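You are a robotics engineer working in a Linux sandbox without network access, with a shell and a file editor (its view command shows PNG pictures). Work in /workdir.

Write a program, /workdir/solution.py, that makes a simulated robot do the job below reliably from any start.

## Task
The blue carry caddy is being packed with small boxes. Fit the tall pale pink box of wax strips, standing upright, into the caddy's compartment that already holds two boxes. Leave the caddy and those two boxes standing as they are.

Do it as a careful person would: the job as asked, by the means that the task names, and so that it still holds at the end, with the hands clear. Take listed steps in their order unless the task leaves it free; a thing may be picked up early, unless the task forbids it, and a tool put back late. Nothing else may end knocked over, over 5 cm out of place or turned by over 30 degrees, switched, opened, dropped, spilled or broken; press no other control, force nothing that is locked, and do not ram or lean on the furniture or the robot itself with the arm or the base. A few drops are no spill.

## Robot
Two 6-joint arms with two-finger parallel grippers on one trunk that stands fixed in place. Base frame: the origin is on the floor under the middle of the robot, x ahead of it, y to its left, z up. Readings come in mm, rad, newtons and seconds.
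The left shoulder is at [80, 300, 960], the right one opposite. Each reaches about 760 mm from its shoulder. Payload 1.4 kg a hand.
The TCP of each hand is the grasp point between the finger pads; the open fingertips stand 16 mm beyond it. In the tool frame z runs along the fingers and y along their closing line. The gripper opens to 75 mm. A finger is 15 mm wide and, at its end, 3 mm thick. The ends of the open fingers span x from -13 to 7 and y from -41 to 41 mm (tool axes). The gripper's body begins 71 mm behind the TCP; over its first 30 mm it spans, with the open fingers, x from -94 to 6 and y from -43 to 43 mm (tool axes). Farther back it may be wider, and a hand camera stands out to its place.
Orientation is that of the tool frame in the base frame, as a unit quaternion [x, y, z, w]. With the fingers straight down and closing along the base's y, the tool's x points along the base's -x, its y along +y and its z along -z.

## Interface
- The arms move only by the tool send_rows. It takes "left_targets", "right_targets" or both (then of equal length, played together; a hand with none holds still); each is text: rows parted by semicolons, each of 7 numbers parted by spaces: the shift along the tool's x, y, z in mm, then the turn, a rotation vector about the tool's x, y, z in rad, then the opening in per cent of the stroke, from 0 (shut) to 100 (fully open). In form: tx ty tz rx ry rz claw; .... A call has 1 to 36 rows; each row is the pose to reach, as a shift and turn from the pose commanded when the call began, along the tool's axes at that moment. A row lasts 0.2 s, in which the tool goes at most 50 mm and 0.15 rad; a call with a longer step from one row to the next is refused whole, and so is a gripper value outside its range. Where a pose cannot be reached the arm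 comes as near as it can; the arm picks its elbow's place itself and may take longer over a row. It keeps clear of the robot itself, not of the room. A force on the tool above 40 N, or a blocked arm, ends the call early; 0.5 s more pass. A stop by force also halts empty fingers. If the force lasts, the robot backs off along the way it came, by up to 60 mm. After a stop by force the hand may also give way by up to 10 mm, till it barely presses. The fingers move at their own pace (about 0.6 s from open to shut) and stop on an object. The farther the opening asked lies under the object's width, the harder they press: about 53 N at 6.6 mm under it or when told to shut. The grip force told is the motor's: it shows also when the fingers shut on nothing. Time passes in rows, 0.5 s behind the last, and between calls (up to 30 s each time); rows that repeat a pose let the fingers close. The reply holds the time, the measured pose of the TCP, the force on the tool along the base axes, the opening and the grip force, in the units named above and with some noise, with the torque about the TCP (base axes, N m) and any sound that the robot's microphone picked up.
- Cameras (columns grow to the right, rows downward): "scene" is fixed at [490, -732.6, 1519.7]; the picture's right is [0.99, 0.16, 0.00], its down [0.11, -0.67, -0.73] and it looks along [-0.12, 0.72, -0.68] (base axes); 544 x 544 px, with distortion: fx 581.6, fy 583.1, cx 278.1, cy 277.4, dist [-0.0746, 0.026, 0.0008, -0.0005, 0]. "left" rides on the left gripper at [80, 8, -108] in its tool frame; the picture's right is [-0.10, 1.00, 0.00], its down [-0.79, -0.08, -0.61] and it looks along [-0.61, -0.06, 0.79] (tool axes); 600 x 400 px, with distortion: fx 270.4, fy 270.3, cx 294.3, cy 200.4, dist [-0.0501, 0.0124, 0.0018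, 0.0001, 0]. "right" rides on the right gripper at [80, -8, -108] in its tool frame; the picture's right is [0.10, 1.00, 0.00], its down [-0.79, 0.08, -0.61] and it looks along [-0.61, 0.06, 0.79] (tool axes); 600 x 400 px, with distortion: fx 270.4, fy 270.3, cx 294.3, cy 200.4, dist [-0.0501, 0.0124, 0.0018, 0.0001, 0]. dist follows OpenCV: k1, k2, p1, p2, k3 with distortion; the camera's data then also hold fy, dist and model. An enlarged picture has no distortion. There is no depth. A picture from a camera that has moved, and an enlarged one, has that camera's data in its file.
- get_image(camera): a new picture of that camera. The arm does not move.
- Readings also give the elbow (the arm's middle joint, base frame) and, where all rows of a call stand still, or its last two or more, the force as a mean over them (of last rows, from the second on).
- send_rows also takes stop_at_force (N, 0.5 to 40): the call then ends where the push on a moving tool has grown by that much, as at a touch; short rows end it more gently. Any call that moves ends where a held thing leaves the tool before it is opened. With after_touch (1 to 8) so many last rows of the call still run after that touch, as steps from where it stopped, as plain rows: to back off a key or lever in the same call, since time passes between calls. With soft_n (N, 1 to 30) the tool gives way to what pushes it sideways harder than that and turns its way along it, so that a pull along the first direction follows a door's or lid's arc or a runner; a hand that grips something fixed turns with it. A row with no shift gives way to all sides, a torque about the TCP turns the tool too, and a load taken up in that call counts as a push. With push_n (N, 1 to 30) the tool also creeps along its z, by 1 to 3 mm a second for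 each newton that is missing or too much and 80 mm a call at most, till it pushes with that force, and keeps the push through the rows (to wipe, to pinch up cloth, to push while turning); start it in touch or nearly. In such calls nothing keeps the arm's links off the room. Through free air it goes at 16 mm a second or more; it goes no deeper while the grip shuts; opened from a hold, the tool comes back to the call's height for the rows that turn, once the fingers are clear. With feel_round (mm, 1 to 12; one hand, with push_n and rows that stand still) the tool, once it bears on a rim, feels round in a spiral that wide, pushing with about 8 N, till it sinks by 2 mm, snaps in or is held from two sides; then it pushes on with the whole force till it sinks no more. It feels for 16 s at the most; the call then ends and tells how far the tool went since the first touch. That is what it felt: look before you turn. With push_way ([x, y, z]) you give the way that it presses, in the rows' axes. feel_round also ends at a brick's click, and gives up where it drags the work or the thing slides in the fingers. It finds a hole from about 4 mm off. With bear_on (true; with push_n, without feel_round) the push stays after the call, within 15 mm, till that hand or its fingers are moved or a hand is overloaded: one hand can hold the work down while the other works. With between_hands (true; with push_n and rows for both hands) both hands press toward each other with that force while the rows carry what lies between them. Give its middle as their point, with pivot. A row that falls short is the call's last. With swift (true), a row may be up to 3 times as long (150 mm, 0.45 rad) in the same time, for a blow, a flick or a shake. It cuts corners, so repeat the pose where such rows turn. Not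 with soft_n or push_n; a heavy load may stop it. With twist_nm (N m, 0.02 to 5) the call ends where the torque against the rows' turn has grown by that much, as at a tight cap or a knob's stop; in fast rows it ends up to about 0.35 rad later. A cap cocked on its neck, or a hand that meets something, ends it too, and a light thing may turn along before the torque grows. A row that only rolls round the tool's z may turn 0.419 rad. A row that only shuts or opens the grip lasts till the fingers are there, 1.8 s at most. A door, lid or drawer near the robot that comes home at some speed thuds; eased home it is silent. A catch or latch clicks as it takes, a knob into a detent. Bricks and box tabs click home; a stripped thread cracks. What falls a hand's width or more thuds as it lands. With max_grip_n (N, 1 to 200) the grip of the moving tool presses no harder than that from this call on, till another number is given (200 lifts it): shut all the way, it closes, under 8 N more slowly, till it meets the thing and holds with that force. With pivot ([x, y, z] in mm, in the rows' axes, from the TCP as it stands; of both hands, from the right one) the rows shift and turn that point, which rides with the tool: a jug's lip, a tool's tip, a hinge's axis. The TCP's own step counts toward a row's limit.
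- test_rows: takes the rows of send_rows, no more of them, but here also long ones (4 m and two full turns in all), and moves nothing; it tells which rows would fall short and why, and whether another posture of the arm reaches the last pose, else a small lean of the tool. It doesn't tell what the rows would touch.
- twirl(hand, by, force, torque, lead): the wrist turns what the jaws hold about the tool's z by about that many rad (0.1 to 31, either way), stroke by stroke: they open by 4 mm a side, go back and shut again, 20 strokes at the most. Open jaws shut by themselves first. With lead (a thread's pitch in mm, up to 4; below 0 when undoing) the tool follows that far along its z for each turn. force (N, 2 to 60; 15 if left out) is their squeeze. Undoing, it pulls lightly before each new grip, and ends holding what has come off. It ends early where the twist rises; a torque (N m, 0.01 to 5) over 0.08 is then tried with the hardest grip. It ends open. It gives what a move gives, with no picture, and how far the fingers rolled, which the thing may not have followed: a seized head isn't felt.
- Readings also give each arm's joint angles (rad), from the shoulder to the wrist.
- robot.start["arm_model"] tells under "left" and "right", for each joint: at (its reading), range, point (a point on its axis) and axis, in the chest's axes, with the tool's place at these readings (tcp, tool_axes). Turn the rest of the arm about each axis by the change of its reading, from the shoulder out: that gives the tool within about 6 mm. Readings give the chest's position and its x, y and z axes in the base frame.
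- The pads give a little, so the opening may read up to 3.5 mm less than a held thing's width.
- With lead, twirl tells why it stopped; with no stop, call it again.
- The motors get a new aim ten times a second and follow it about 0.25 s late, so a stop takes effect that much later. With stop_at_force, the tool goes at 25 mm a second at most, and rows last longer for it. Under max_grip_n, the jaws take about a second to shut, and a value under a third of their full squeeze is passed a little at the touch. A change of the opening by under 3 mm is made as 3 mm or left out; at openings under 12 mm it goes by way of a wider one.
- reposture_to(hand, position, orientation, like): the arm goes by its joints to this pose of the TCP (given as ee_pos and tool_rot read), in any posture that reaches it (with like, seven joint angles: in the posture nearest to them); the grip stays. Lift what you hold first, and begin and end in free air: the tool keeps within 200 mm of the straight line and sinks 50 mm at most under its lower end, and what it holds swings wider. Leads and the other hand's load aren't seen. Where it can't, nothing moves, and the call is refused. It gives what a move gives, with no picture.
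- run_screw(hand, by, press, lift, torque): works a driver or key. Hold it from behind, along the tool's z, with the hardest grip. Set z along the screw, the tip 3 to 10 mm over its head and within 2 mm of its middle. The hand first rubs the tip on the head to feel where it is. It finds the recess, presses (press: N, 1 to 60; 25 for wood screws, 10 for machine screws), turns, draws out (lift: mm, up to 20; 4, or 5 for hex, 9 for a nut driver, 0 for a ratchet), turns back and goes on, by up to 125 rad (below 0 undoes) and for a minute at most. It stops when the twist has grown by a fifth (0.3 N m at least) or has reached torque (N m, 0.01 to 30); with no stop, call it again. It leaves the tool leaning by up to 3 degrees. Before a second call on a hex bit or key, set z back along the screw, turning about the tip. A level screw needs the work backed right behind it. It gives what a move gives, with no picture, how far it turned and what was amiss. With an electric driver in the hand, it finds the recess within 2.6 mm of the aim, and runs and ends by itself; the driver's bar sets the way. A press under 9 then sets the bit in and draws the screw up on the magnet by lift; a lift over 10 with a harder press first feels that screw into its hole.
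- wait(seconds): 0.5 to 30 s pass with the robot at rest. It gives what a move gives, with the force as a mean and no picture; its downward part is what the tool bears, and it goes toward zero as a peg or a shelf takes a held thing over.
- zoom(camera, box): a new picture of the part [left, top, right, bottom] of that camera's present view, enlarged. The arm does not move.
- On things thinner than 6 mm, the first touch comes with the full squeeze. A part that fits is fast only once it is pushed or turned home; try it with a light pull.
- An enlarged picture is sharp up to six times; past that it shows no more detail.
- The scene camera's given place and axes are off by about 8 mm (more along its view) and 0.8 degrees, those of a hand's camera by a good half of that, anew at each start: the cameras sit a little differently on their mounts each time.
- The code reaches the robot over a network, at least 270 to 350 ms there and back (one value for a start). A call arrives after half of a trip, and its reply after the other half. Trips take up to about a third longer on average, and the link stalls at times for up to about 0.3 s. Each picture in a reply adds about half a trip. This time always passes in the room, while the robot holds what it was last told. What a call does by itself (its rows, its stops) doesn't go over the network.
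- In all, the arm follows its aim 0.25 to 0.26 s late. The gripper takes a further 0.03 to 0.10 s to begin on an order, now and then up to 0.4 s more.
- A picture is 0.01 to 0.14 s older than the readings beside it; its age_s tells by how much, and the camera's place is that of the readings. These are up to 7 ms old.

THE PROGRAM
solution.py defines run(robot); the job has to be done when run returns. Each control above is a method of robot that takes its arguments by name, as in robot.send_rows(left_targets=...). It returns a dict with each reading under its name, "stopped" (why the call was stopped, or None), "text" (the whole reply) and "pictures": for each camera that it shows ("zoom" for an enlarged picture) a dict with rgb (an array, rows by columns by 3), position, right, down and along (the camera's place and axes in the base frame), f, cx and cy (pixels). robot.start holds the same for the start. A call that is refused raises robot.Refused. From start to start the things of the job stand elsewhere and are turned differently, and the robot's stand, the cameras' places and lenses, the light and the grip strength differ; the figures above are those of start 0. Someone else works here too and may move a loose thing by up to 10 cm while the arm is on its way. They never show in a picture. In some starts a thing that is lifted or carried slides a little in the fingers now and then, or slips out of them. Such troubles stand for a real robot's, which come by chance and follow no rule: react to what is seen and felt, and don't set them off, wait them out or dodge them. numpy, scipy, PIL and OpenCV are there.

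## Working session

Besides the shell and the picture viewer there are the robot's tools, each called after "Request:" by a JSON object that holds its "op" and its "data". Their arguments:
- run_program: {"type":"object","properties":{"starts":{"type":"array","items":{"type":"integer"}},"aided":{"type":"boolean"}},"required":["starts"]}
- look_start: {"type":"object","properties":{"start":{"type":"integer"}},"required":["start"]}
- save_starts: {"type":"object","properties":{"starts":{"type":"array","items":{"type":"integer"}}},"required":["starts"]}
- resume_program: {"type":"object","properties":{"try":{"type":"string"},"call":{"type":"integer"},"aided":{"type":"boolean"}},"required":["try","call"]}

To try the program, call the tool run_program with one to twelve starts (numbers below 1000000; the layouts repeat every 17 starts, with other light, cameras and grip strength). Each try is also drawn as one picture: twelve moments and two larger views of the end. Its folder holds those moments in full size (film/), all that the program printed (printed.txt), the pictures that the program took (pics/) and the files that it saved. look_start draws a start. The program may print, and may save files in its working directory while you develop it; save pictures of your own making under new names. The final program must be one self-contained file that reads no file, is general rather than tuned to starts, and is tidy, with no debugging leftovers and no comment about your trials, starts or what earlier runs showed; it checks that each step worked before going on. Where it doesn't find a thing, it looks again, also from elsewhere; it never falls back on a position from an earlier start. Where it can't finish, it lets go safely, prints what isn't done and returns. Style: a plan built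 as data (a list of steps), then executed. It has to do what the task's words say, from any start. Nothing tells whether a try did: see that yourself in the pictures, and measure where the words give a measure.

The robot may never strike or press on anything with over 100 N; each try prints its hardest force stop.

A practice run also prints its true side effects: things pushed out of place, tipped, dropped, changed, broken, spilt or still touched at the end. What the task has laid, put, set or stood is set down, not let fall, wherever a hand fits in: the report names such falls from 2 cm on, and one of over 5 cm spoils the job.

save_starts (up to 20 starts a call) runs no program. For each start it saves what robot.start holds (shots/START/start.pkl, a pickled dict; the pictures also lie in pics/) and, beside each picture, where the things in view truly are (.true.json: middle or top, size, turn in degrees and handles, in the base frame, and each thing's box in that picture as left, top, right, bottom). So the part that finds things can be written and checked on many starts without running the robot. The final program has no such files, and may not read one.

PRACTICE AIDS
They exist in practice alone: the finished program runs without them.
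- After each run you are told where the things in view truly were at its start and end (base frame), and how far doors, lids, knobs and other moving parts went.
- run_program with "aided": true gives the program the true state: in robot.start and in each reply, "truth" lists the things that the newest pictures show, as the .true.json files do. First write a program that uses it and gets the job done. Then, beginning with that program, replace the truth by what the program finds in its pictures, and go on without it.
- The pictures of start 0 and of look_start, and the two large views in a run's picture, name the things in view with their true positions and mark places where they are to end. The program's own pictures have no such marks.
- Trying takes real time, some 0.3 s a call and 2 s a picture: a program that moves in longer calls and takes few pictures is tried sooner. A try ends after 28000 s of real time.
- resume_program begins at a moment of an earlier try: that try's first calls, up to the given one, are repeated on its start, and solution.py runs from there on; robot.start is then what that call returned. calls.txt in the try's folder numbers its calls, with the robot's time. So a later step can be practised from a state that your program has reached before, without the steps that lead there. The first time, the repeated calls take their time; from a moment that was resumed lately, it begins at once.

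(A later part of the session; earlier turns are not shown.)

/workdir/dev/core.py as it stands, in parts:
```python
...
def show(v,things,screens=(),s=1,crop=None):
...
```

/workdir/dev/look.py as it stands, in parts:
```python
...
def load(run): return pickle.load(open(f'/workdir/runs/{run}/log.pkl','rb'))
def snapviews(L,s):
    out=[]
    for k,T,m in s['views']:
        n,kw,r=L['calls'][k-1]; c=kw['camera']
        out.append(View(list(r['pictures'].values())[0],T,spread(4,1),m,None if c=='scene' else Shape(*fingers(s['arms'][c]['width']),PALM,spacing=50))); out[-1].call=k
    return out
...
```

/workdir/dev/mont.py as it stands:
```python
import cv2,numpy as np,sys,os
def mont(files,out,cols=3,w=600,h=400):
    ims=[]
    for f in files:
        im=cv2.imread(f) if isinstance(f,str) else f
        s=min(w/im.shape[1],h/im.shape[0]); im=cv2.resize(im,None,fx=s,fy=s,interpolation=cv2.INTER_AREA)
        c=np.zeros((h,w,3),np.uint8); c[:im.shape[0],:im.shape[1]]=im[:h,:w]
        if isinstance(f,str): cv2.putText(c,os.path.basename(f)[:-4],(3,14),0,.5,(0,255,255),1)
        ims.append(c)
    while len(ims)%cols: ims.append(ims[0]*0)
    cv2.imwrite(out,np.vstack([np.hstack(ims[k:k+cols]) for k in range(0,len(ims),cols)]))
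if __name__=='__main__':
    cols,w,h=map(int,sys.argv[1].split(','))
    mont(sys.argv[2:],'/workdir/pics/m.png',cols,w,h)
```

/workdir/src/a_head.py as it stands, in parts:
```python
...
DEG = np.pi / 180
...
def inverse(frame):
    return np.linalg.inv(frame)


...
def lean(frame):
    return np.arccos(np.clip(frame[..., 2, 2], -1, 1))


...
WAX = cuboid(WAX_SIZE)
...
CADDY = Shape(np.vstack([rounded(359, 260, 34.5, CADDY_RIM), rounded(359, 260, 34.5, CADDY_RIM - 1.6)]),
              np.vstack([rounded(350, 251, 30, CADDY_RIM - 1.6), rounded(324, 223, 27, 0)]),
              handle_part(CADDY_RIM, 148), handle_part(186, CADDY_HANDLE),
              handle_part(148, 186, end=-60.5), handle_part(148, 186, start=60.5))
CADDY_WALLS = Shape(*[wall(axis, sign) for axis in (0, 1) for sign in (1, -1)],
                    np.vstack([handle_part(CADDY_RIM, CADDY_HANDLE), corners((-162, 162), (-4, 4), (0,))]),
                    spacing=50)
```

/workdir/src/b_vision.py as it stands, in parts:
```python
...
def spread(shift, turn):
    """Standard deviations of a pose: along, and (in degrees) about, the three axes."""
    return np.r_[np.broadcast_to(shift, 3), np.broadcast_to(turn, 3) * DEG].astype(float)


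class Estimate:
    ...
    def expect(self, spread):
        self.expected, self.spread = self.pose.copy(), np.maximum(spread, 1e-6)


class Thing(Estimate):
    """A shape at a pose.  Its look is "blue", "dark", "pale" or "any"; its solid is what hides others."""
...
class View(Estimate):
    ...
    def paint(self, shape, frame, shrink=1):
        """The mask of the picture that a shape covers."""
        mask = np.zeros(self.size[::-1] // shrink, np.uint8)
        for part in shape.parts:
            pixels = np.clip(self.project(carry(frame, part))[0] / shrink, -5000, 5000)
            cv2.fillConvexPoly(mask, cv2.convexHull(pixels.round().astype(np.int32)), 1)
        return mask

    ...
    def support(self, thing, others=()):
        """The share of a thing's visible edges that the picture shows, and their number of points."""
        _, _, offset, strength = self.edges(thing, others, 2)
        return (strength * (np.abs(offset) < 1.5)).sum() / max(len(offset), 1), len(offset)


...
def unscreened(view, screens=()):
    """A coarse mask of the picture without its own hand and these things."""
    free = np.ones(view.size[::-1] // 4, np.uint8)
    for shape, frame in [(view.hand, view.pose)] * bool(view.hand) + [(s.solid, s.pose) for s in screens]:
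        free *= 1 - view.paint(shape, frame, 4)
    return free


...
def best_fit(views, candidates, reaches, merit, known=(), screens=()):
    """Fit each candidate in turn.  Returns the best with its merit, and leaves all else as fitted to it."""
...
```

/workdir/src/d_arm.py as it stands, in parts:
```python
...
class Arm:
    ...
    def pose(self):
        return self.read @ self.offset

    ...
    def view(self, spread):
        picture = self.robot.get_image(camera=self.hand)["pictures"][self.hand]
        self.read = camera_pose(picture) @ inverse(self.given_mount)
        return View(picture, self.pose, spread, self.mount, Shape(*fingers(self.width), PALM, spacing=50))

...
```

```bash
cd /workdir && python dev/notes.py 009_start24 -c | cut -c1-230 | head -150; cat dev/notes.py dev/summ.py; ls runs/009_start24
```

```text
      1 l 17 t 4.1 [268.7, 231.4, 1088.9] F [-1.5, 0.8, -2.5] w 75.0 0.1 
      3 r 18 t 9.1 [268.8, -230.8, 1089.1] F [-1.3, -1.1, -2.5] w 75.0 0.0 
4 -- raise the hands cpu 0.7
      5 l 2 t 11.4 [268.8, 230.4, 1088.5] F [-0.7, 0.6, -2.7] w 8.2 0.0 
      6 r 2 t 13.1 [268.7, -229.8, 1089.4] F [0.1, 0.3, -1.8] w 8.2 0.0 
9 caddy 0.91
9 box 1.02 (0.26 0.38 0.37)
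9 -- find the caddy and the box cpu 6.4
      10 l 7 t 22.5 [271.2, 373.2, 1089.9] F [-0.3, -2.5, -2.6] w 8.2 0.0 
      11 r 12 t 25.8 [521.1, -174.4, 1094.1] F [-5.3, -2.4, -4.5] w 8.2 0.2 
      13 r 12 t 29.6 [275.8, -229.7, 1089.9] F [1.2, 1.4, 3.1] w 8.2 0.3 
13 pair -59.00 155.71 56.26 36.93
13 pair 59.00 26.60 13.17 6.59
13 slot 56.26 -59.00 (110.00 -108.00) (0.88 253)
13 -- find the gap between the packed boxes cpu 7.4
13 plan 0.70 1.10 True
13 -- choose a hand and a grasp cpu 7.5
13 -- make room cpu 7.5
      14 r 2 t 32.3 [274.5, -229.9, 1089.4] F [1.8, 2.2, 1.8] w 64.4 0.1 
14 -- open the hand cpu 7.5
      15 r 12 t 35.5 [428.5, -31.0, 1039.0] F [-1.1, 0.1, 0.6] w 64.4 0.0 
15 -- go before the box cpu 7.5
16 sight box 0.35 (0.91 165) (0.94 167) [ 0.1  3.3 -0.   0.   0.  -0.3] [ 3.2 -3.3 -3.3 -1.7  0.5 -0.2]
16 -- sight the box cpu 8.2
      17 r 6 t 38.9 [465.8, 4.4, 994.5] F [-2.8, -3.9, -0.1] w 64.4 0.1 
17 -- come closer cpu 8.2
18 sight box 0.34 (0.97 75) (0.86 142) [ 0.3  0.3  0.  -0.  -0.   0. ] [ 0.6 -1.8 -2.4 -0.4  0.   0.3]
18 -- sight the box cpu 9.0
      19 r 6 t 42.3 [497.5, 28.6, 969.8] F [-3.1, -3.0, -0.9] w 64.4 0.1 
      20 r 2 t 43.5 [497.8, 27.3, 969.4] F [0.7, 0.8, 1.9] w 64.4 0.0 
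20 -- straddle the box cpu 9.0
21 sight box 0.35 (0.97 77) (0.71 100) [-0.4 -1.   0.  -0.  -0.   0.1] [-0.4  0.1 -0.9  0.4 -0.2  0.4]
21 -- sight the box cpu 9.8
21 -- centre on the box cpu 9.8
      22 r 2 t 48.9 [497.7, 27.2, 968.9] F [1.5, 1.1, 0.5] w 24.4 11.7 
22 -- grip the box cpu 9.8
23 load (0.98 61) [-1.1 -0.1  0.2  0.1 -0.8 -0.3]
23 caddy (0.77 102) [ 0.2 -0.   0.   0.   0.  -0. ] [-0.1  0.  -2.3 -0.1 -0.5 -0. ]
23 -- sight cpu 9.9
      24 r 11 t 52.5 [496.5, 26.2, 1107.2] F [-4.1, -3.3, -2.5] w 24.4 11.6 
24 -- lift the box cpu 9.9
25 load (0.92 63) [ 2.2  0.3  5.7 -0.  -3.4  0.1]
25 caddy (0.92 91) [ 0.4 -2.6 -0.  -0.  -0.   0.7] [-0.1  0.6  1.9 -0.   0.1 -0.3]
25 -- sight cpu 9.9
      26 r 12 t 56.4 [574.9, -162.4, 1113.4] F [-7.2, -2.3, -5.6] w 24.4 10.9 
26 -- carry the box before the caddy cpu 9.9
27 load (0.63 63) [ 4.   0.2  0.4 -0.1 -0.8  0.2]
27 caddy (0.80 174) [-0.5 -1.7 -0.  -0.  -0.  -0.5] [ 0.1  0.4  1.9  0.2 -0.3  0.4]
27 -- sight cpu 10.0
      28 r 6 t 58.9 [639.0, -172.4, 1124.6] F [-6.0, -0.8, -3.3] w 24.4 10.8 
28 -- carry it over the gap cpu 10.0
29 load (0.55 62) [ 2.8 -0.8 -0.9  0.3  0.7 -0.7]
29 caddy (0.85 141) [ 0.7  0.8  0.  -0.   0.   0.2] [-0.2 -0.2 -2.4  0.1 -0.2 -0.2]
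29 -- sight cpu 10.1
      30 r 2 t 60.5 [638.5, -172.2, 1127.4] F [-0.8, -0.3, -1.2] w 24.4 11.5 
      31 r 2 t 61.8 [639.5, -172.4, 1122.6] F [3.4, 1.5, -0.1] w 24.4 11.6 
      32 r 2 t 62.9 [640.7, -171.4, 1113.1] F [3.0, 1.3, 0.7] w 24.4 10.7 
      33 r 3 t 64.1 [638.6, -171.8, 1126.1] F [3.5, 2.2, 0.9] w 24.4 10.9 
33 -- centre it over the gap cpu 10.1
      34 r 9 t 66.7 [658.6, -166.5, 1085.0] F [6.6, 2.4, 7.2] w 24.4 10.6 
34 -- lower it halfway cpu 10.1
34 -- turn back cpu 10.1
      35 r 4 t 68.2 [660.9, -165.5, 1104.1] F [-7.6, -2.3, -3.1] w 24.4 11.0 
      36 r 3 t 69.3 [655.7, -167.3, 1090.1] F [-2.8, -1.2, -0.7] w 24.4 11.1 
      37 r 4 t 70.5 [655.7, -167.3, 1090.2] F [-3.5, -1.5, -1.6] w 24.4 10.9 
      38 r 4 t 71.5 [656.2, -167.1, 1090.5] F [-2.5, -1.3, -0.2] w 24.4 11.4 
38 -- lift the box clear cpu 10.2
      39 r 18 t 76.0 [500.5, 22.1, 1102.9] F [5.2, 4.5, 1.7] w 24.4 10.8 
      40 r 3 t 77.4 [499.0, 25.8, 1121.2] F [2.1, 0.8, 1.3] w 24.4 11.3 
40 -- carry the box across cpu 10.2
41 load (0.87 61) [ 9.7  0.2  3.  -0.2  3.9  0.4]
41 caddy (0.93 95) [-2.1  1.7  0.   0.   0.   0.6] [ 0.5 -0.4 -1.4 -0.5  0.2 -0.4]
41 -- sight cpu 10.3
      42 r 13 t 81.5 [501.0, 25.7, 1009.7] F [3.4, 2.2, -0.1] w 24.4 11.4 
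42 -- lower the box cpu 10.3
      43 r 8 t 84.0 [502.7, 27.7, 1002.8] F [2.6, 1.9, 2.9] w 24.4 11.0 
43 down [ 6.7  5.6 12.7  1.3 -2.1  0.2]
43 -- set it down cpu 10.3
      44 r 2 t 85.7 [502.6, 27.4, 1002.4] F [0.2, 0.2, 2.6] w 64.2 0.1 
44 -- let go cpu 10.3
      45 r 9 t 88.3 [440.9, -15.1, 1070.4] F [3.9, 2.2, 1.7] w 64.2 0.0 
      46 r 13 t 91.8 [266.6, -226.5, 1095.9] F [0.5, 0.1, -1.7] w 64.2 0.0 
46 -- withdraw cpu 10.3
      47 l 7 t 94.1 [271.5, 228.0, 1089.0] F [-1.0, 1.7, -2.2] w 8.2 0.2 
      48 l 2 t 95.4 [271.5, 228.0, 1089.1] F [-1.6, 1.2, -3.5] w 8.2 0.0 
      49 r 2 t 100.5 [265.5, -227.3, 1097.3] F [1.5, 1.2, 3.1] w 10.4 0.2 
52 caddy 0.91
52 box 1.04 (0.28 0.39 0.38)
52 -- find the caddy and the box cpu 15.3
      53 l 7 t 109.3 [271.8, 373.8, 1088.5] F [-0.5, -1.4, -2.6] w 8.2 0.0 
      54 r 12 t 112.6 [521.5, -174.8, 1097.2] F [-5.5, -2.6, -5.0] w 9.6 0.1 
      56 r 12 t 116.5 [274.6, -230.4, 1092.4] F [2.6, 2.8, 5.1] w 9.6 0.1 
56 pair -59.00 158.02 73.89 33.19
56 pair 59.00 25.94 14.68 -99.00
56 slot 73.89 -59.00 (110.00 -110.00) (0.89 266)
56 -- find the gap between the packed boxes cpu 16.3
56 plan 0.70 1.10 True
56 -- choose a hand and a grasp cpu 16.4
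56 -- make room cpu 16.4
      57 r 2 t 119.3 [273.7, -230.5, 1092.2] F [1.3, 0.3, 1.1] w 64.0 0.1 
57 -- open the hand cpu 16.4
      58 r 12 t 122.6 [420.6, -36.1, 1040.6] F [-0.3, -1.4, 0.2] w 64.0 0.0 
58 -- go before the box cpu 16.4
59 sight box 0.35 (0.92 162) (0.94 167) [ 0.1  3.4 -0.   0.   0.  -0.7] [ 3.  -3.4 -1.  -1.5  0.7 -0.1]
59 -- sight the box cpu 17.1
      60 r 6 t 125.8 [457.8, -5.5, 993.1] F [-3.5, -3.1, -0.9] w 64.0 0.0 
60 -- come closer cpu 17.1
61 sight box 0.35 (0.98 77) (0.87 154) [ 0.8  0.5  0.  -0.  -0.  -0.2] [ 0.8 -1.6 -2.2 -0.4  0.   0.3]
61 -- sight the box cpu 17.8
      62 r 6 t 129.2 [487.9, 18.1, 967.9] F [-4.0, -3.7, -0.4] w 64.0 0.0 
62 -- straddle the box cpu 17.8
63 sight box 0.38 (0.98 79) (0.75 109) [-0.1 -0.4  0.  -0.  -0.   0.2] [ 0.8 -1.  -0.7  0.4 -0.3  0.2]
63 -- sight the box cpu 18.6
63 -- centre on the box cpu 18.6
      64 r 2 t 134.3 [489.8, 19.5, 970.3] F [-2.4, -2.3, -0.3] w 24.4 13.4 
64 -- grip the box cpu 18.6
65 load (0.96 61) [ 2.9  0.1 -1.1 -0.  -0.6  0. ]
65 caddy (0.80 110) [-0.4 -0.3  0.   0.   0.   0.1] [ 0.1  0.1 -2.1  0.1 -0.7 -0. ]
65 -- sight cpu 18.6
      66 r 11 t 137.9 [490.8, 19.4, 1110.7] F [-3.6, -3.0, -3.4] w 24.4 13.5 
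66 -- lift the box cpu 18.7
67 load (0.96 61) [-1.6  0.1  1.   0.1 -0.9 -0.2]
67 caddy (0.93 98) [ 0.3 -1.8 -0.  -0.  -0.   0.4] [-0.1  0.4  1.7 -0.3  0.4 -0.1]
67 -- sight cpu 18.7
      68 r 12 t 141.8 [574.6, -162.9, 1113.9] F [-4.2, -1.9, -3.3] w 24.4 13.5 
68 -- carry the box before the caddy cpu 18.7
69 load (0.94 59) [ 3.4 -0.1 -2.  -0.2  2.4  0.3]
69 caddy (0.86 169) [ 1.2 -3.3 -0.   0.   0.  -0.5] [-0.3  0.8  1.4  0.1 -0.3  0.5]
69 -- sight cpu 18.8
      70 r 6 t 144.6 [637.6, -169.3, 1115.2] F [2.0, 1.0, 1.1] w 24.4 13.3 
70 -- carry it over the gap cpu 18.8
71 load (0.96 59) [-0.3 -0.   0.3 -0.   0.7  0. ]
71 caddy (0.82 149) [-0.2 -0.4  0.   0.   0.   0.2] [ 0.   0.1 -0.6 -0.1 -0.1 -0.1]
71 -- sight cpu 18.9
71 -- centre it over the gap cpu 18.9
      72 r 9 t 147.9 [637.6, -169.0, 1026.8] F [6.2, 1.4, 0.5] w 24.4 13.6 
      73 r 3 t 149.4 [636.7, -169.5, 1037.1] F [4.5, 2.6, -0.8] w 24.4 13.3 
73 -- lower it halfway cpu 18.9
74 load (0.98 56) [ 3.5  0.1  0.9 -0.  -0.3  0. ]
74 caddy (0.84 149) [-0.9  1.4  0.  -0.  -0.  -0.2] [ 0.2 -0.4 -0.6 -0.   0.3  0.1]
74 -- sight cpu 19.0
      75 r 6 t 152.1 [636.4, -167.7, 1006.4] F [2.0, 0.0, 1.9] w 24.4 13.3 
      76 r 3 t 153.5 [635.8, -168.6, 996.9] F [-2.4, -1.2, -0.3] w 24.4 13.4 
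76 -- lower the box cpu 19.0
      77 r 8 t 156.0 [637.2, -168.5, 977.2] F [-0.1, 0.1, 2.5] w 24.4 13.5 
77 down [ 2.9 -0.4 -0.3  0.3 -1.2  0.1]
77 -- set it down cpu 19.0
      78 r 2 t 157.5 [637.9, -168.7, 977.4] F [-0.3, 0.1, 2.8] w 64.4 0.0 
78 -- let go cpu 19.0
      79 r 9 t 160.1 [562.5, -168.2, 1044.5] F [4.8, 1.4, 0.6] w 64.4 0.1 
import pickle,sys,numpy as np
L=pickle.load(open(f'/workdir/runs/{sys.argv[1]}/log.pkl','rb')); calls='-c' in sys.argv; k=0
for c,t in L['notes']:
    while calls and k<c:
        n,kw,r=L['calls'][k]; k+=1
        if n=='send_rows':
            h='left' if 'left_targets' in kw else 'right'
            print('     ',k,h[0],kw[h+'_targets'].count(';')+1,'t',r['clock'],r[h+'_ee_pos'],'F',r[h+'_wrist_force'],'w',r[h+'_gripper_width'],r[h+'_grasp_force'],r['stopped'] or '')
    print(c,t)
import pickle,sys,glob,numpy as np,re
for d in sorted(glob.glob(f'/workdir/runs/{sys.argv[1]}_*'),key=lambda s:int(s.split('start')[1])):
    L=pickle.load(open(d+'/log.pkl','rb')); N=[t for c,t in L['notes']]
    f=lambda k,i=0:' '.join((re.findall(r'-?\d+\.\d+',t[len(k):])+['-'])[i] for t in N if t.startswith(k))
    tr=[]
    for k,(n,kw,r) in enumerate(L['calls']):
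        for t in r.get('truth') or []:
            if t['name'] in('wax strips box','carry caddy'):
                v=(t['name'][0],)+tuple(int(x) for x in t['centre'])+(int(t['yaw']),)
                old=[o for _,o in tr if o[0]==v[0]]
                if not old or max(abs(a-b) for a,b in zip(old[-1][1:],v[1:]))>3: tr.append((k+1,v))
    print(d.split('/')[-1],'plan',f('plan'),'box',f('box'),'sight',f('sight box'),'slot',f('slot'),'insp',f('inspect'),'stops',[(k+1,r['stopped']) for k,(n,kw,r) in enumerate(L['calls']) if r.get('stopped')])
    if '-t' in sys.argv: print('    ',' '.join('%d:%s'%(k,','.join(map(str,v))) for k,v in tr))
calls.txt
film
film.png
log.pkl
pics
printed.txt
solution.py
```

```bash
cd /workdir/dev && cat look.py && python look.py 009_start24 22 42; python summ.py 009 -t; cat ../runs/009_start24/printed.txt
```

```text
from core import *
def load(run): return pickle.load(open(f'/workdir/runs/{run}/log.pkl','rb'))
def snapviews(L,s):
    out=[]
    for k,T,m in s['views']:
        n,kw,r=L['calls'][k-1]; c=kw['camera']
        out.append(View(list(r['pictures'].values())[0],T,spread(4,1),m,None if c=='scene' else Shape(*fingers(s['arms'][c]['width']),PALM,spacing=50))); out[-1].call=k
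    return out
def things(s,v):
    T=[Thing(CADDY,'blue',s['caddy'],solid=CADDY_WALLS)]
    if s['load'] is not None: a=s['arms'][s['hand']]; T.append(Thing(WAX,'pale',a['read']@a['offset']@s['load']))
    elif s['box'] is not None: T.append(Thing(WAX,'pale',s['box']))
    return T
if __name__=='__main__':
    L=load(sys.argv[1]); ims=[]; last=-1; sel=[int(a) for a in sys.argv[2:]]
    for s in L['snaps']:
        if s['caddy'] is not None:
            last=s['call']
            for v in snapviews(L,s):
                if sel and not sel[0]<=v.call<=sel[1]: continue
                im=show(v,things(s,v),s=1.5); im=np.ascontiguousarray(im[::-1,::-1][:,100:800]) if v.hand else im
                cv2.putText(im,'%d %s'%(v.call,s['name']),(3,24),0,.8,(0,255,255),2); ims.append(im)
    mont(ims,'/workdir/pics/m.png',4 if len(ims)>6 else 3,*((470,400) if len(ims)>6 else (620,530)))
009_start23 plan 0.82 box 1.11 sight 0.43 0.43 0.45 slot 52.79 insp 0.96 stops []
     1:w,438,98,917,-108 1:c,650,-184,955,-90 23:w,440,98,1053,-108 25:w,529,-172,1061,-178 27:w,593,-185,1071,179 29:w,593,-185,975,180 30:w,591,-185,988,-180 32:w,590,-182,949,-180 33:w,589,-182,938,180 34:w,591,-181,922,180
009_start24 plan 0.70 0.70 box 1.02 1.04 sight 0.35 0.34 0.35 0.35 0.35 0.38 slot 56.26 73.89 insp 0.96 stops []
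     1:w,508,28,917,34 1:c,710,-170,955,-90 24:w,506,31,1030,34 26:w,564,-161,1038,1 28:w,618,-173,1041,-2 29:w,620,-172,1053,-1 31:w,620,-172,1047,-1 32:w,620,-172,1039,-1 33:w,619,-172,1051,-1 34:w,636,-168,1017,0 35:w,630,-170,1019,-1 36:w,626,-171,1022,-1 39:w,492,12,1028,33 40:w,495,18,1045,34 42:w,503,22,928,34 43:w,507,25,922,34 44:w,500,21,917,34 66:w,501,21,1058,34 68:w,583,-163,1062,1 70:w,649,-170,1063,-1 72:w,648,-171,970,0 73:w,649,-171,980,0 75:w,649,-171,951,0 76:w,649,-172,942,-1 77:w,650,-172,923,-1
009_start28 plan 0.23 0.59 box 1.12 1.16 sight 0.48 0.49 0.48 0.32 0.35 0.36 slot 117.66 insp 0.91 stops []
     1:w,457,204,917,-113 1:c,497,-120,955,-90 25:w,456,205,943,-115 27:w,459,211,950,-142 29:w,458,211,935,-142 30:w,458,211,919,-142 31:w,462,212,917,-143 50:w,460,213,1053,-143 52:w,378,-86,1058,161 54:w,435,-122,1067,158 57:w,438,-112,974,160 58:w,439,-112,986,161 60:w,435,-116,943,161 61:w,435,-117,928,161 62:w,437,-120,921,160
Could not lower it halfway: the right arm does not get where it should.
```

View /workdir/dev/pics/m.png

```text
The path /workdir/dev/pics/m.png does not exist. Please provide a valid path.
```

View /workdir/pics/m.png

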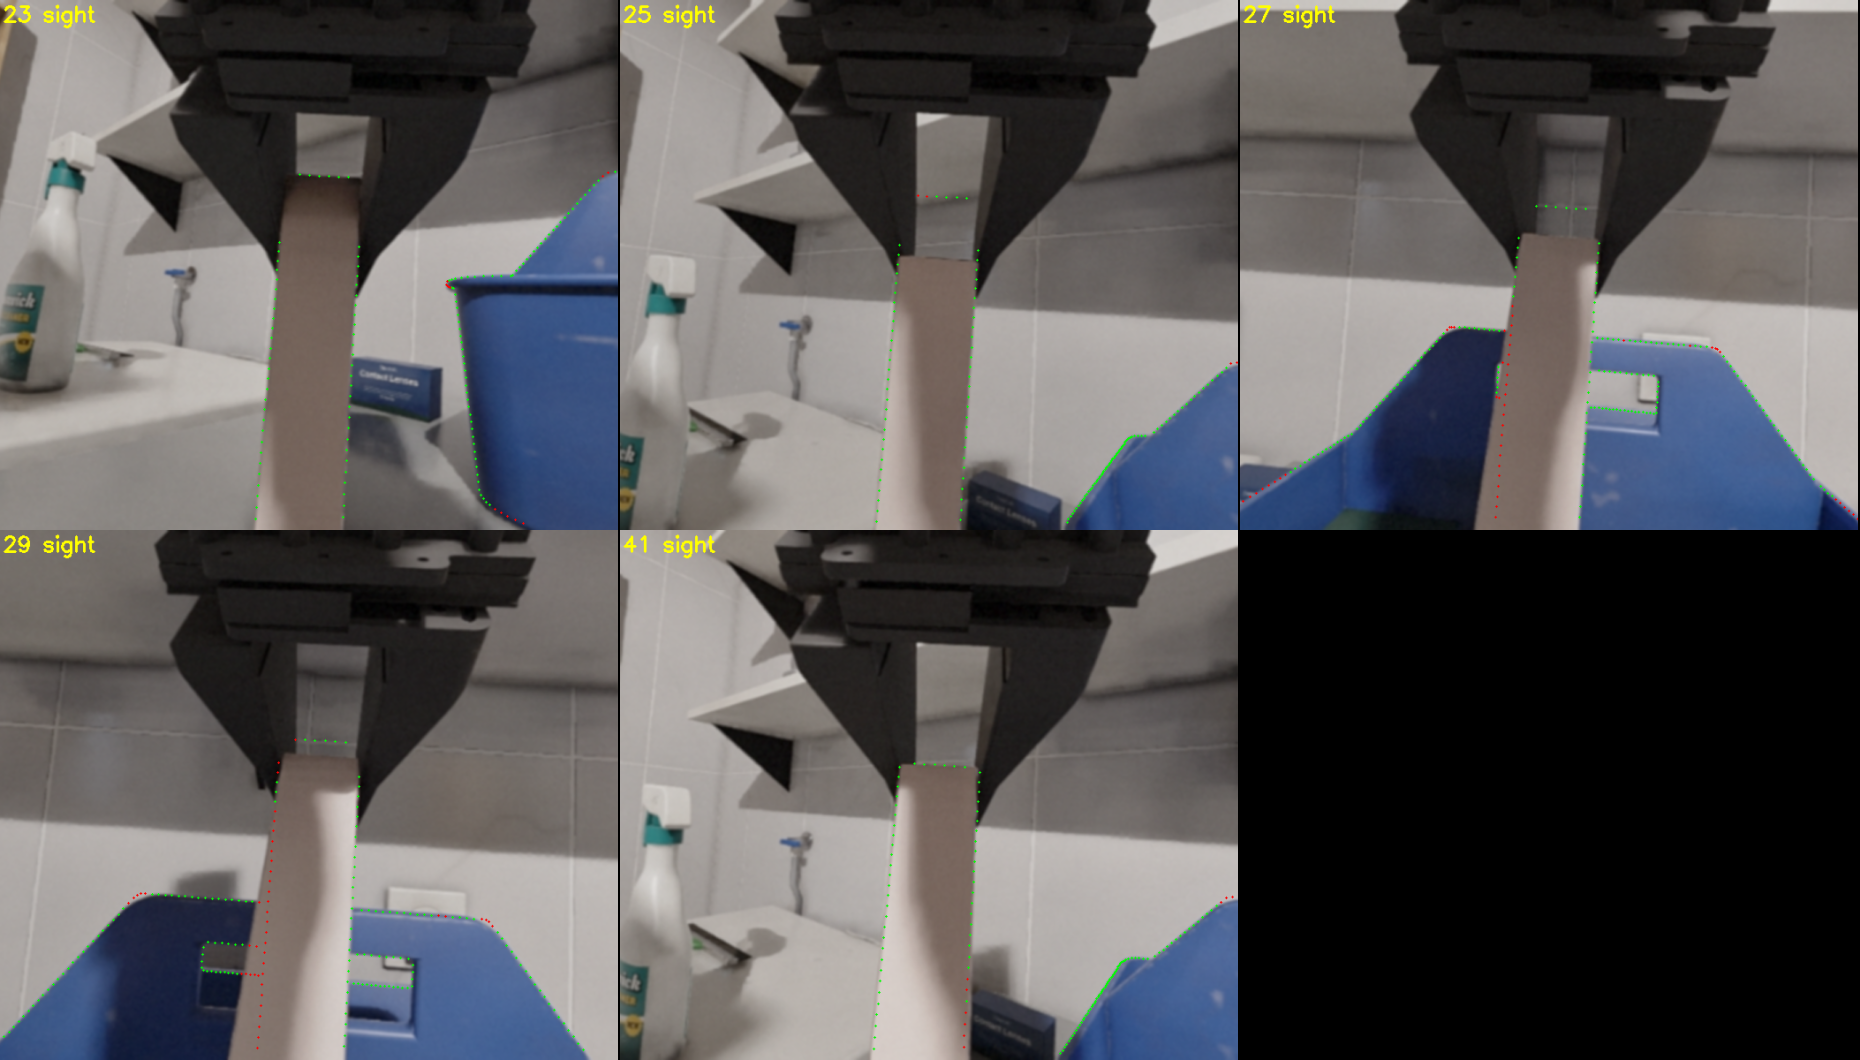

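```bash
cd /workdir/dev && cat core.py; cat > t7.py <<'E'
from look import *
L=load(sys.argv[1])
# true box in the (estimated) hand frame at each reply
for k,(n,kw,r) in enumerate(L['calls']):
    for t in r.get('truth') or []:
        if t['name']=='wax strips box' and 20<k<46:
            print(k+1,n,{a:b for a,b in t.items() if a not in('name','boxes','box')}, r['right_ee_pos'])
E
python t7.py 009_start24 | cut -c1-250
```

```text
import glob,pickle,sys,types
sys.path.insert(0,'/workdir/dev')
def source(): return ''.join(open(f).read() for f in sorted(glob.glob('/workdir/src/[a-y]_*.py')))
exec(compile(source(),'core','exec'))
from mont import mont
from lib import truth
def cam_pose(p):
    T=np.eye(4); T[:3,:3]=Rotation.from_matrix(np.c_[p['right'],p['down'],p['along']]).as_matrix(); T[:3,3]=p['position']; return T
def read_pose(r,h): return pose(r[h+'_ee_pos'],Rotation.from_quat(r[h+'_tool_rot']).as_rotvec())
def mkview(e):
    p=e['pic']; h=e['cam']
    if h=='scene': return View(p,cam_pose(p),spread(6,.6))
    T=read_pose(e['read'],h)
    return View(p,T,spread(7,2.5),inverse(T)@cam_pose(p),Shape(*fingers(e['read'][h+'_gripper_width']),PALM,spacing=50))
def show(v,things,screens=(),s=1,crop=None):
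    im=cv2.resize((255*(v.rgb[...,::-1]/255)**.75).astype(np.uint8),None,fx=s,fy=s,interpolation=cv2.INTER_CUBIC)
    for t in things:
        P,g,o,st=v.edges(t,[x for x in (*things,*screens) if x is not t],2)
        for q,a,b in zip(v.project(P)[0],o,st):
            cv2.circle(im,tuple(np.round((q+.5)*s-.5).astype(int)),1 if s>1 else 0,(0,255,0) if b>.4 and abs(a)<1.5 else (0,0,255),-1)
    if crop is not None:
        c=(v.project(crop[0][None])[0][0]*s).astype(int); w,h=crop[1:]; a=np.clip(c-[w//2,h//2],0,np.maximum(0,np.array(im.shape[1::-1])-[w,h])); im=im[a[1]:a[1]+h,a[0]:a[0]+w]
    return np.ascontiguousarray(im)
def tpose(t): return upright(*t['centre'],t['yaw']*DEG)
np.set_printoptions(suppress=True,linewidth=200,precision=2)
22 send_rows {'centre': [508.0, 28.0, 918.0], 'size': [75.0, 25.0, 135.0], 'yaw': 34.0, 'tilt': 0, 'foot_top_z': [850.0, 985.0]} [497.7, 27.2, 968.9]Traceback (most recent call last):
  File "/workdir/dev/t7.py", line 7, in <module>
    print(k+1,n,{a:b for a,b in t.items() if a not in('name','boxes','box')}, r['right_ee_pos'])
                                                                              ~^^^^^^^^^^^^^^^^
KeyError: 'right_ee_pos'
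```

```bash
cd /workdir/dev && cat > t7.py <<'E'
from look import *
L=load(sys.argv[1]); h=sys.argv[2]
for k,(n,kw,r) in enumerate(L['calls']):
    if h+'_ee_pos' in r: rd=r
    for t in r.get('truth') or []:
        if t['name']=='wax strips box' and 20<k<46:
            print(k+1,n[:4],t['centre'],t['yaw'],t['tilt'],t.get('foot_top_z'),[a for a in t if a not in ('name','centre','size','yaw','tilt','foot_top_z')], rd[h+'_ee_pos'], rd[h+'_wrist_torque'])
E
python t7.py 009_start24 right | cut -c1-250; cat ../runs/009_start24/calls.txt | sed -n 22,36p | cut -c1-300; python - <<'E'
import pickle
L=pickle.load(open('/workdir/runs/009_start24/log.pkl','rb'))
for k in (23,25,33): print(L['calls'][k][2]['text'][:900]); print()
E
```

```text
22 send [508.0, 28.0, 918.0] 34.0 0 [850.0, 985.0] [] [497.7, 27.2, 968.9] [-0.1, 0.05, -0.04]
23 get_ [508.0, 28.0, 918.0] 34.0 0 [850.0, 985.0] [] [497.7, 27.2, 968.9] [-0.1, 0.05, -0.04]
24 send [506.0, 31.0, 1030.0] 34.0 1 [962.0, 1098.0] [] [496.5, 26.2, 1107.2] [0.01, -0.06, -0.01]
25 get_ [506.0, 31.0, 1030.0] 34.0 1 [962.0, 1098.0] [] [496.5, 26.2, 1107.2] [0.01, -0.06, -0.01]
26 send [564.0, -161.0, 1038.0] 1.0 19 [962.0, 1115.0] [] [574.9, -162.4, 1113.4] [0.03, 0.03, 0.06]
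27 get_ [564.0, -161.0, 1038.0] 1.0 19 [962.0, 1115.0] [] [574.9, -162.4, 1113.4] [0.03, 0.03, 0.06]
28 send [618.0, -173.0, 1041.0] -2.0 27 [964.0, 1119.0] [] [639.0, -172.4, 1124.6] [0.07, -0.14, -0.03]
29 get_ [620.0, -172.0, 1053.0] -1.0 25 [976.0, 1130.0] [] [639.0, -172.4, 1124.6] [0.07, -0.14, -0.03]
30 send [620.0, -172.0, 1052.0] -1.0 25 [975.0, 1130.0] [] [638.5, -172.2, 1127.4] [0.07, -0.06, -0.02]
31 send [620.0, -172.0, 1047.0] -1.0 26 [970.0, 1125.0] [] [639.5, -172.4, 1122.6] [0.0, 0.06, -0.04]
32 send [620.0, -172.0, 1039.0] -1.0 27 [961.0, 1116.0] [] [640.7, -171.4, 1113.1] [0.03, 0.04, -0.02]
33 send [619.0, -172.0, 1051.0] -1.0 26 [973.0, 1128.0] [] [638.6, -171.8, 1126.1] [-0.04, 0.1, -0.09]
34 send [636.0, -168.0, 1017.0] 0.0 32 [939.0, 1094.0] [] [658.6, -166.5, 1085.0] [-0.01, 0.05, 0.02]
35 send [630.0, -170.0, 1019.0] -1.0 38 [943.0, 1096.0] [] [660.9, -165.5, 1104.1] [-0.02, -0.2, -0.01]
36 send [626.0, -171.0, 1022.0] -1.0 37 [946.0, 1099.0] [] [655.7, -167.3, 1090.1] [0.02, -0.11, -0.05]
37 send [626.0, -171.0, 1022.0] -1.0 37 [946.0, 1099.0] [] [655.7, -167.3, 1090.2] [-0.03, -0.1, -0.05]
38 send [626.0, -171.0, 1022.0] -1.0 37 [946.0, 1099.0] [] [656.2, -167.1, 1090.5] [-0.04, -0.12, 0.0]
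39 send [492.0, 12.0, 1028.0] 33.0 19 [951.0, 1104.0] [] [500.5, 22.1, 1102.9] [0.02, 0.03, -0.07]
40 send [495.0, 18.0, 1045.0] 34.0 16 [970.0, 1120.0] [] [499.0, 25.8, 1121.2] [0.05, 0.03, -0.04]
41 get_ [495.0, 18.0, 1045.0] 34.0 16 [970.0, 1120.0] [] [499.0, 25.8, 1121.2] [0.05, 0.03, -0.04]
42 send [503.0, 22.0, 928.0] 34.0 9 [855.0, 1000.0] [] [501.0, 25.7, 1009.7] [0.0, 0.09, -0.03]
43 send [507.0, 25.0, 922.0] 34.0 7 [850.0, 993.0] [] [502.7, 27.7, 1002.8] [-0.07, 0.13, 0.0]
44 send [500.0, 21.0, 917.0] 34.0 0 [850.0, 985.0] [] [502.6, 27.4, 1002.4] [-0.04, 0.07, 0.02]
45 send [500.0, 21.0, 917.0] 34.0 0 [850.0, 985.0] [] [440.9, -15.1, 1070.4] [0.05, -0.08, 0.08]
46 send [500.0, 21.0, 917.0] 34.0 0 [850.0, 985.0] [] [266.6, -226.5, 1095.9] [-0.01, -0.06, 0.03]
22 48.9 s send_rows
23 49.2 s get_image
24 52.5 s send_rows
25 52.9 s get_image
26 56.4 s send_rows
27 56.8 s get_image
28 58.9 s send_rows
29 59.2 s get_image
30 60.5 s send_rows
31 61.8 s send_rows
32 62.9 s send_rows
33 64.1 s send_rows
34 66.7 s send_rows
35 68.2 s send_rows
36 69.3 s send_rows
clock: 52.5
left_ee_pos: [272.1, 373.9, 1091.2]
left_tool_rot: [0.058, 0.951, -0.016, 0.304]
left_wrist_force: [-0.5, -1.3, -1.8]
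left_wrist_torque: [-0.01, 0.04, 0.05]
left_gripper_width: 8.2
left_grasp_force: 0.1
left_joint angles: [-0.489, -0.429, 0.0, 1.763, 1.278, 1.234, -0.52]
left_elbow: [-19.2, 258.1, 1200.0]
right_ee_pos: [496.5, 26.2, 1107.2]
right_tool_rot: [-0.23, 0.829, 0.157, 0.484]
right_wrist_force: [-4.1, -3.3, -2.5]
right_wrist_torque: [0.01, -0.06, -0.01]
right_gripper_width: 24.4
right_grasp_force: 11.6
right_joint angles: [0.654, 0.344, 0.0, 1.255, 0.476, 1.634, 0.079]
right_elbow: [147.2, -234.0, 1209.0]
right joints allow a turn about the tool's z of: [1.92, -2.094]
chest position: [-0.2, -0.0, 960.1]
chest axes: [[1.0, 0.0, 0.0], [0.0, 1.0, 0.0], [0.0, 0.0, 1.0]]

clock: 56.4
left_ee_pos: [272.2, 373.9, 1091.3]
left_tool_rot: [0.058, 0.951, -0.016, 0.304]
left_wrist_force: [-0.7, -0.8, -1.8]
left_wrist_torque: [0.03, 0.08, 0.02]
left_gripper_width: 8.2
left_grasp_force: 0.1
left_joint angles: [-0.489, -0.429, 0.0, 1.763, 1.278, 1.234, -0.52]
left_elbow: [-19.2, 258.1, 1200.0]
right_ee_pos: [574.9, -162.4, 1113.4]
right_tool_rot: [0.016, 0.879, 0.009, 0.477]
right_wrist_force: [-7.2, -2.3, -5.6]
right_wrist_torque: [0.03, 0.03, 0.06]
right_gripper_width: 24.4
right_grasp_force: 10.9
right_joint angles: [0.328, 0.394, 0.0, 1.1, 0.679, 1.843, 0.22]
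right_elbow: [175.0, -261.0, 1203.9]
right joints allow a turn about the tool's z of: [1.745, -2.269]
chest position: [-0.2, -0.0, 960.1]
chest axes: [[1.0, 0.0, 0.0], [0.0, 1.0, 0.0], [0.0, 0.0, 1.0]]

clock: 66.7
left_ee_pos: [272.3, 374.0, 1091.5]
left_tool_rot: [0.058, 0.951, -0.016, 0.304]
left_wrist_force: [-0.3, -0.9, -1.7]
left_wrist_torque: [0.0, 0.07, 0.04]
left_gripper_width: 8.2
left_grasp_force: 0.0
left_joint angles: [-0.489, -0.429, 0.0, 1.763, 1.278, 1.234, -0.52]
left_elbow: [-19.2, 258.1, 1200.0]
right_ee_pos: [658.6, -166.5, 1085.0]
right_tool_rot: [0.038, 0.843, 0.014, 0.536]
right_wrist_force: [6.6, 2.4, 7.2]
right_wrist_torque: [-0.01, 0.05, 0.02]
right_gripper_width: 24.4
right_grasp_force: 10.6
right_joint angles: [0.278, 0.613, 0.0, 0.99, 0.422, 1.84, 0.201]
right_elbow: [225.1, -253.0, 1175.9]
right joints allow a turn about the tool's z of: [1.745, -2.269]
chest position: [-0.3, -0.0, 960.1]
chest axes: [[1.0, 0.0, 0.0001], [0.0, 1.0, 0.0], [-0.0001, 0.0, 1.0]]
```

```bash
cd /workdir/dev && cat > t8.py <<'E'
from look import *
import time
def pinkness(view):
    return np.where(view.light > 0.2, np.clip(view.redness / 0.05, -1, 1) * (view.redness < 0.3), -1)
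def search_load(view, frame, screens):
    free = cv2.resize(unscreened(view).astype(np.float32), tuple(view.size)) > 0.9
    pink = (np.clip(pinkness(view),0,1) - 0.4) * free
    down = -frame[:3,2]
    cands=[Thing(WAX,'pale',pose(turn=(0,sw*DEG,0))@pose(down*sl)@frame,spread((6,1,6),(0.5,5,0.5))) for sl in (0,12,24,36,-12,-24) for sw in (0,-14,14,-28,28)]
    def merit(t):
        share,count=view.support(t,screens)
        t.col=(view.paint(WAX,t.pose)*pink).sum()/ (np.maximum(pink,0).sum()+500)
        t.share=share
        return share+2*t.col
    return best_fit([view],cands,(14,10,7,5,3,2),merit,screens=screens)
def cases(run):
    L=load(run)
    for s in L['snaps']:
        if s['load'] is None or not s['views']: continue
        for v in snapviews(L,s):
            r=L['calls'][v.call-1][2]; t=[t for t in r.get('truth') or [] if t['name']=='wax strips box']
            yield s,v,(t[0] if t else None)
if __name__=='__main__':
    ims=[]
    for run in sys.argv[1:]:
        prior=None
        for s,v,t in cases(run):
            H=v.pose.copy(); v.pose=np.eye(4); v.expect(np.zeros(6))
            caddy=Thing(CADDY,'blue',inverse(H)@s['caddy'],solid=CADDY_WALLS)
            t0=time.time(); b,m=search_load(v,inverse(s['grip']),[caddy]); W=H@b.pose
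            print(run,v.call,'%.2f %.2f'%(b.share,b.col),(W[:3,3]-t['centre']).round(0),round(lean(W)/DEG),t['tilt'],'%.1fs'%(time.time()-t0))
            if run.endswith('24'): ims.append(np.ascontiguousarray(np.hstack([show(v,[b],[caddy])[::-1,::-1][:,200:420],np.dstack([(127+127*pinkness(v)).astype(np.uint8)]*3)[::-1,::-1][:,200:420]])))
    mont(ims,'/workdir/pics/m.png',4,440,400)
E
python t8.py 009_start24 009_start23 009_start28
```

```text
009_start24 23 0.97 0.50 [ 2.  4. 22.] 1 0 0.3s
009_start24 25 0.96 0.40 [6. 3. 1.] 3 1 0.3s
009_start24 27 0.92 0.75 [ 1. -2. -1.] 20 19 0.3s
009_start24 29 0.97 0.60 [ 3. -1. -1.] 27 25 0.3s
009_start24 41 0.87 0.32 [12. 10. 35.] 8 16 0.3s
009_start24 65 0.97 0.49 [ 3.  4. 24.] 2 0 0.3s
009_start24 67 0.96 0.44 [5. 4. 1.] 1 2 0.3s
009_start24 69 0.96 0.71 [ 3. -2. -1.] 3 3 0.3s
009_start24 71 0.96 0.65 [ 3. -2. -1.] 1 1 0.3s
009_start24 74 0.98 0.79 [ 1. -2. -1.] 0 0 0.3s
009_start23 22 0.96 0.39 [2. 7. 0.] 1 0 0.3s
009_start23 24 0.96 0.33 [3. 4. 1.] 1 2 0.3s
009_start23 26 0.98 0.45 [-3. -6. -3.] 3 3 0.3s
009_start23 28 0.97 0.47 [-3. -6. -2.] 3 1 0.3s
009_start23 31 0.96 0.75 [-0. -5.  2.] 4 1 0.3s
009_start28 24 0.97 0.39 [-5. -2. -2.] 0 0 0.3s
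009_start28 26 0.98 0.36 [-5. -3. -1.] 1 0 0.3s
009_start28 28 0.93 0.28 [-4.  2. -1.] 5 1 0.3s
009_start28 49 0.98 0.34 [-12.  -3.  25.] 6 0 0.3s
009_start28 51 0.97 0.40 [-8.  1.  2.] 2 2 0.3s
009_start28 53 0.98 0.38 [-7.  8. 24.] 2 2 0.3s
009_start28 56 0.96 0.40 [-3. 10. 20.] 1 1 0.3s
009_start28 59 0.99 0.55 [-6.  8. -0.] 1 0 0.3s
```

View /workdir/pics/m.png

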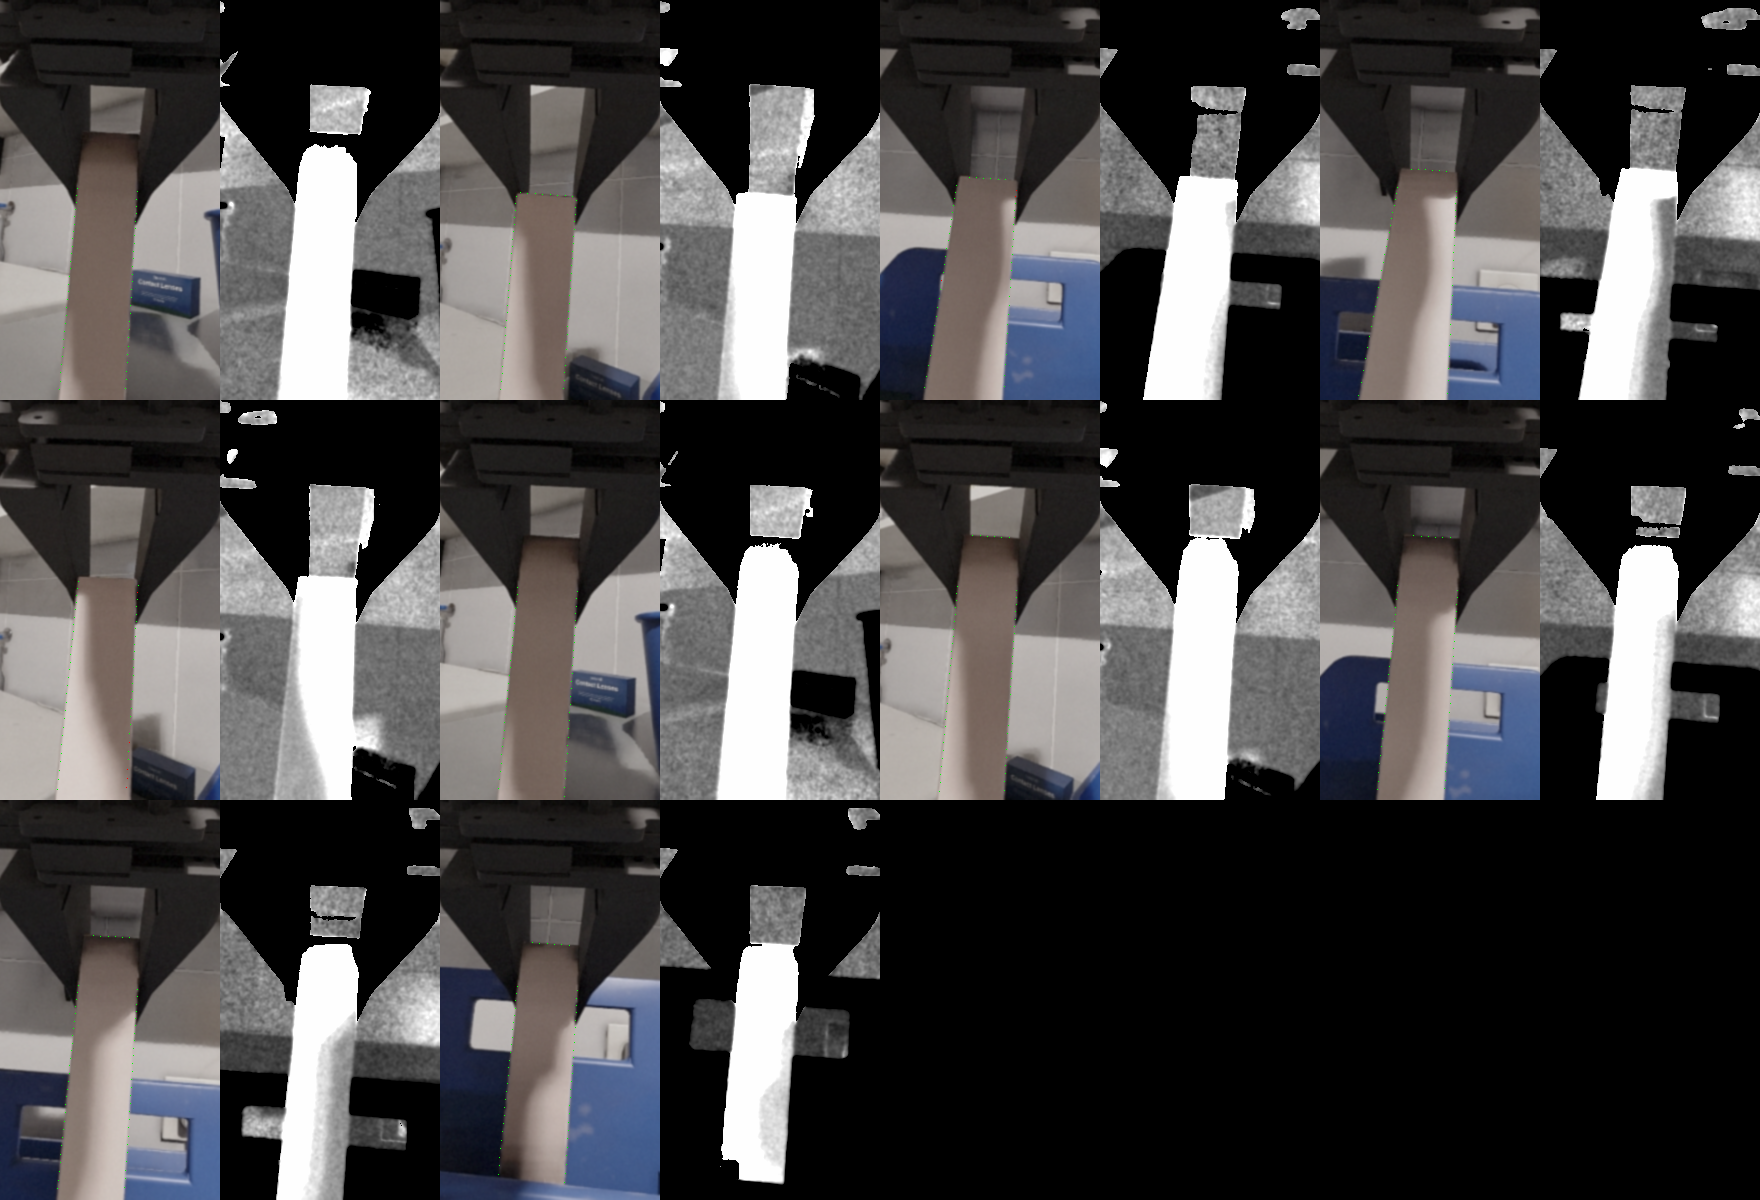

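```bash
cd /workdir/dev && python - <<'E'
s=open('t8.py').read()
s=s.replace("return np.where(view.light > 0.2, np.clip(view.redness / 0.05, -1, 1) * (view.redness < 0.3), -1)","return np.clip(view.redness / 0.06, 0, 1)")
s=s.replace("(np.clip(pinkness(view),0,1) - 0.4)","(pinkness(view) - 0.5)").replace("/ (np.maximum(pink,0).sum()+500)","/5000").replace("share+2*t.col","share+t.col").replace("(0,12,24,36,-12,-24)","(0,12,24,36)")
s=s.replace("np.hstack([show(v,[b],[caddy])[::-1,::-1][:,200:420],np.dstack([(127+127*pinkness(v)).astype(np.uint8)]*3)[::-1,::-1][:,200:420]])","show(v,[b],[caddy],s=2)[::-1,::-1][:,420:800]").replace("4,440,400","5,380,800")
open('t8.py','w').write(s)
E
python t8.py 009_start24 009_start23 009_start28
```

```text
009_start24 23 0.98 1.46 [ 3.  4. -2.] 2 0 0.2s
009_start24 25 0.96 1.07 [6. 3. 1.] 3 1 0.2s
009_start24 27 0.92 1.18 [ 1. -2. -1.] 20 19 0.2s
009_start24 29 0.97 0.69 [ 3. -1. -1.] 27 25 0.2s
009_start24 41 0.87 0.74 [8. 9. 1.] 8 16 0.2s
009_start24 65 0.96 1.44 [ 4.  4. -2.] 2 0 0.2s
009_start24 67 0.96 1.36 [5. 4. 1.] 1 2 0.2s
009_start24 69 0.96 1.05 [ 3. -2. -1.] 3 3 0.2s
009_start24 71 0.96 0.63 [ 3. -2. -1.] 1 1 0.2s
009_start24 74 0.98 0.85 [ 1. -2. -1.] 0 0 0.2s
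009_start23 22 0.96 1.19 [2. 7. 0.] 1 0 0.3s
009_start23 24 0.96 0.59 [3. 4. 1.] 1 2 0.3s
009_start23 26 0.98 1.27 [-3. -6. -3.] 3 3 0.3s
009_start23 28 0.97 1.25 [-3. -6. -2.] 3 1 0.2s
009_start23 31 0.96 1.24 [-0. -5.  2.] 4 1 0.3s
009_start28 24 0.97 1.09 [-5. -2. -2.] 0 0 0.3s
009_start28 26 0.98 1.04 [-5. -3. -1.] 1 0 0.3s
009_start28 28 0.93 1.32 [-4.  2. -1.] 5 1 0.3s
009_start28 49 0.96 1.52 [-10.  -1.   2.] 2 0 0.2s
009_start28 51 0.97 1.17 [-8.  1.  2.] 2 2 0.2s
009_start28 53 0.92 1.34 [-6.  8. -2.] 9 2 0.2s
009_start28 56 0.94 1.37 [-3.  9. -1.] 1 1 0.2s
009_start28 59 0.99 0.80 [-6.  8. -0.] 1 0 0.2s
```

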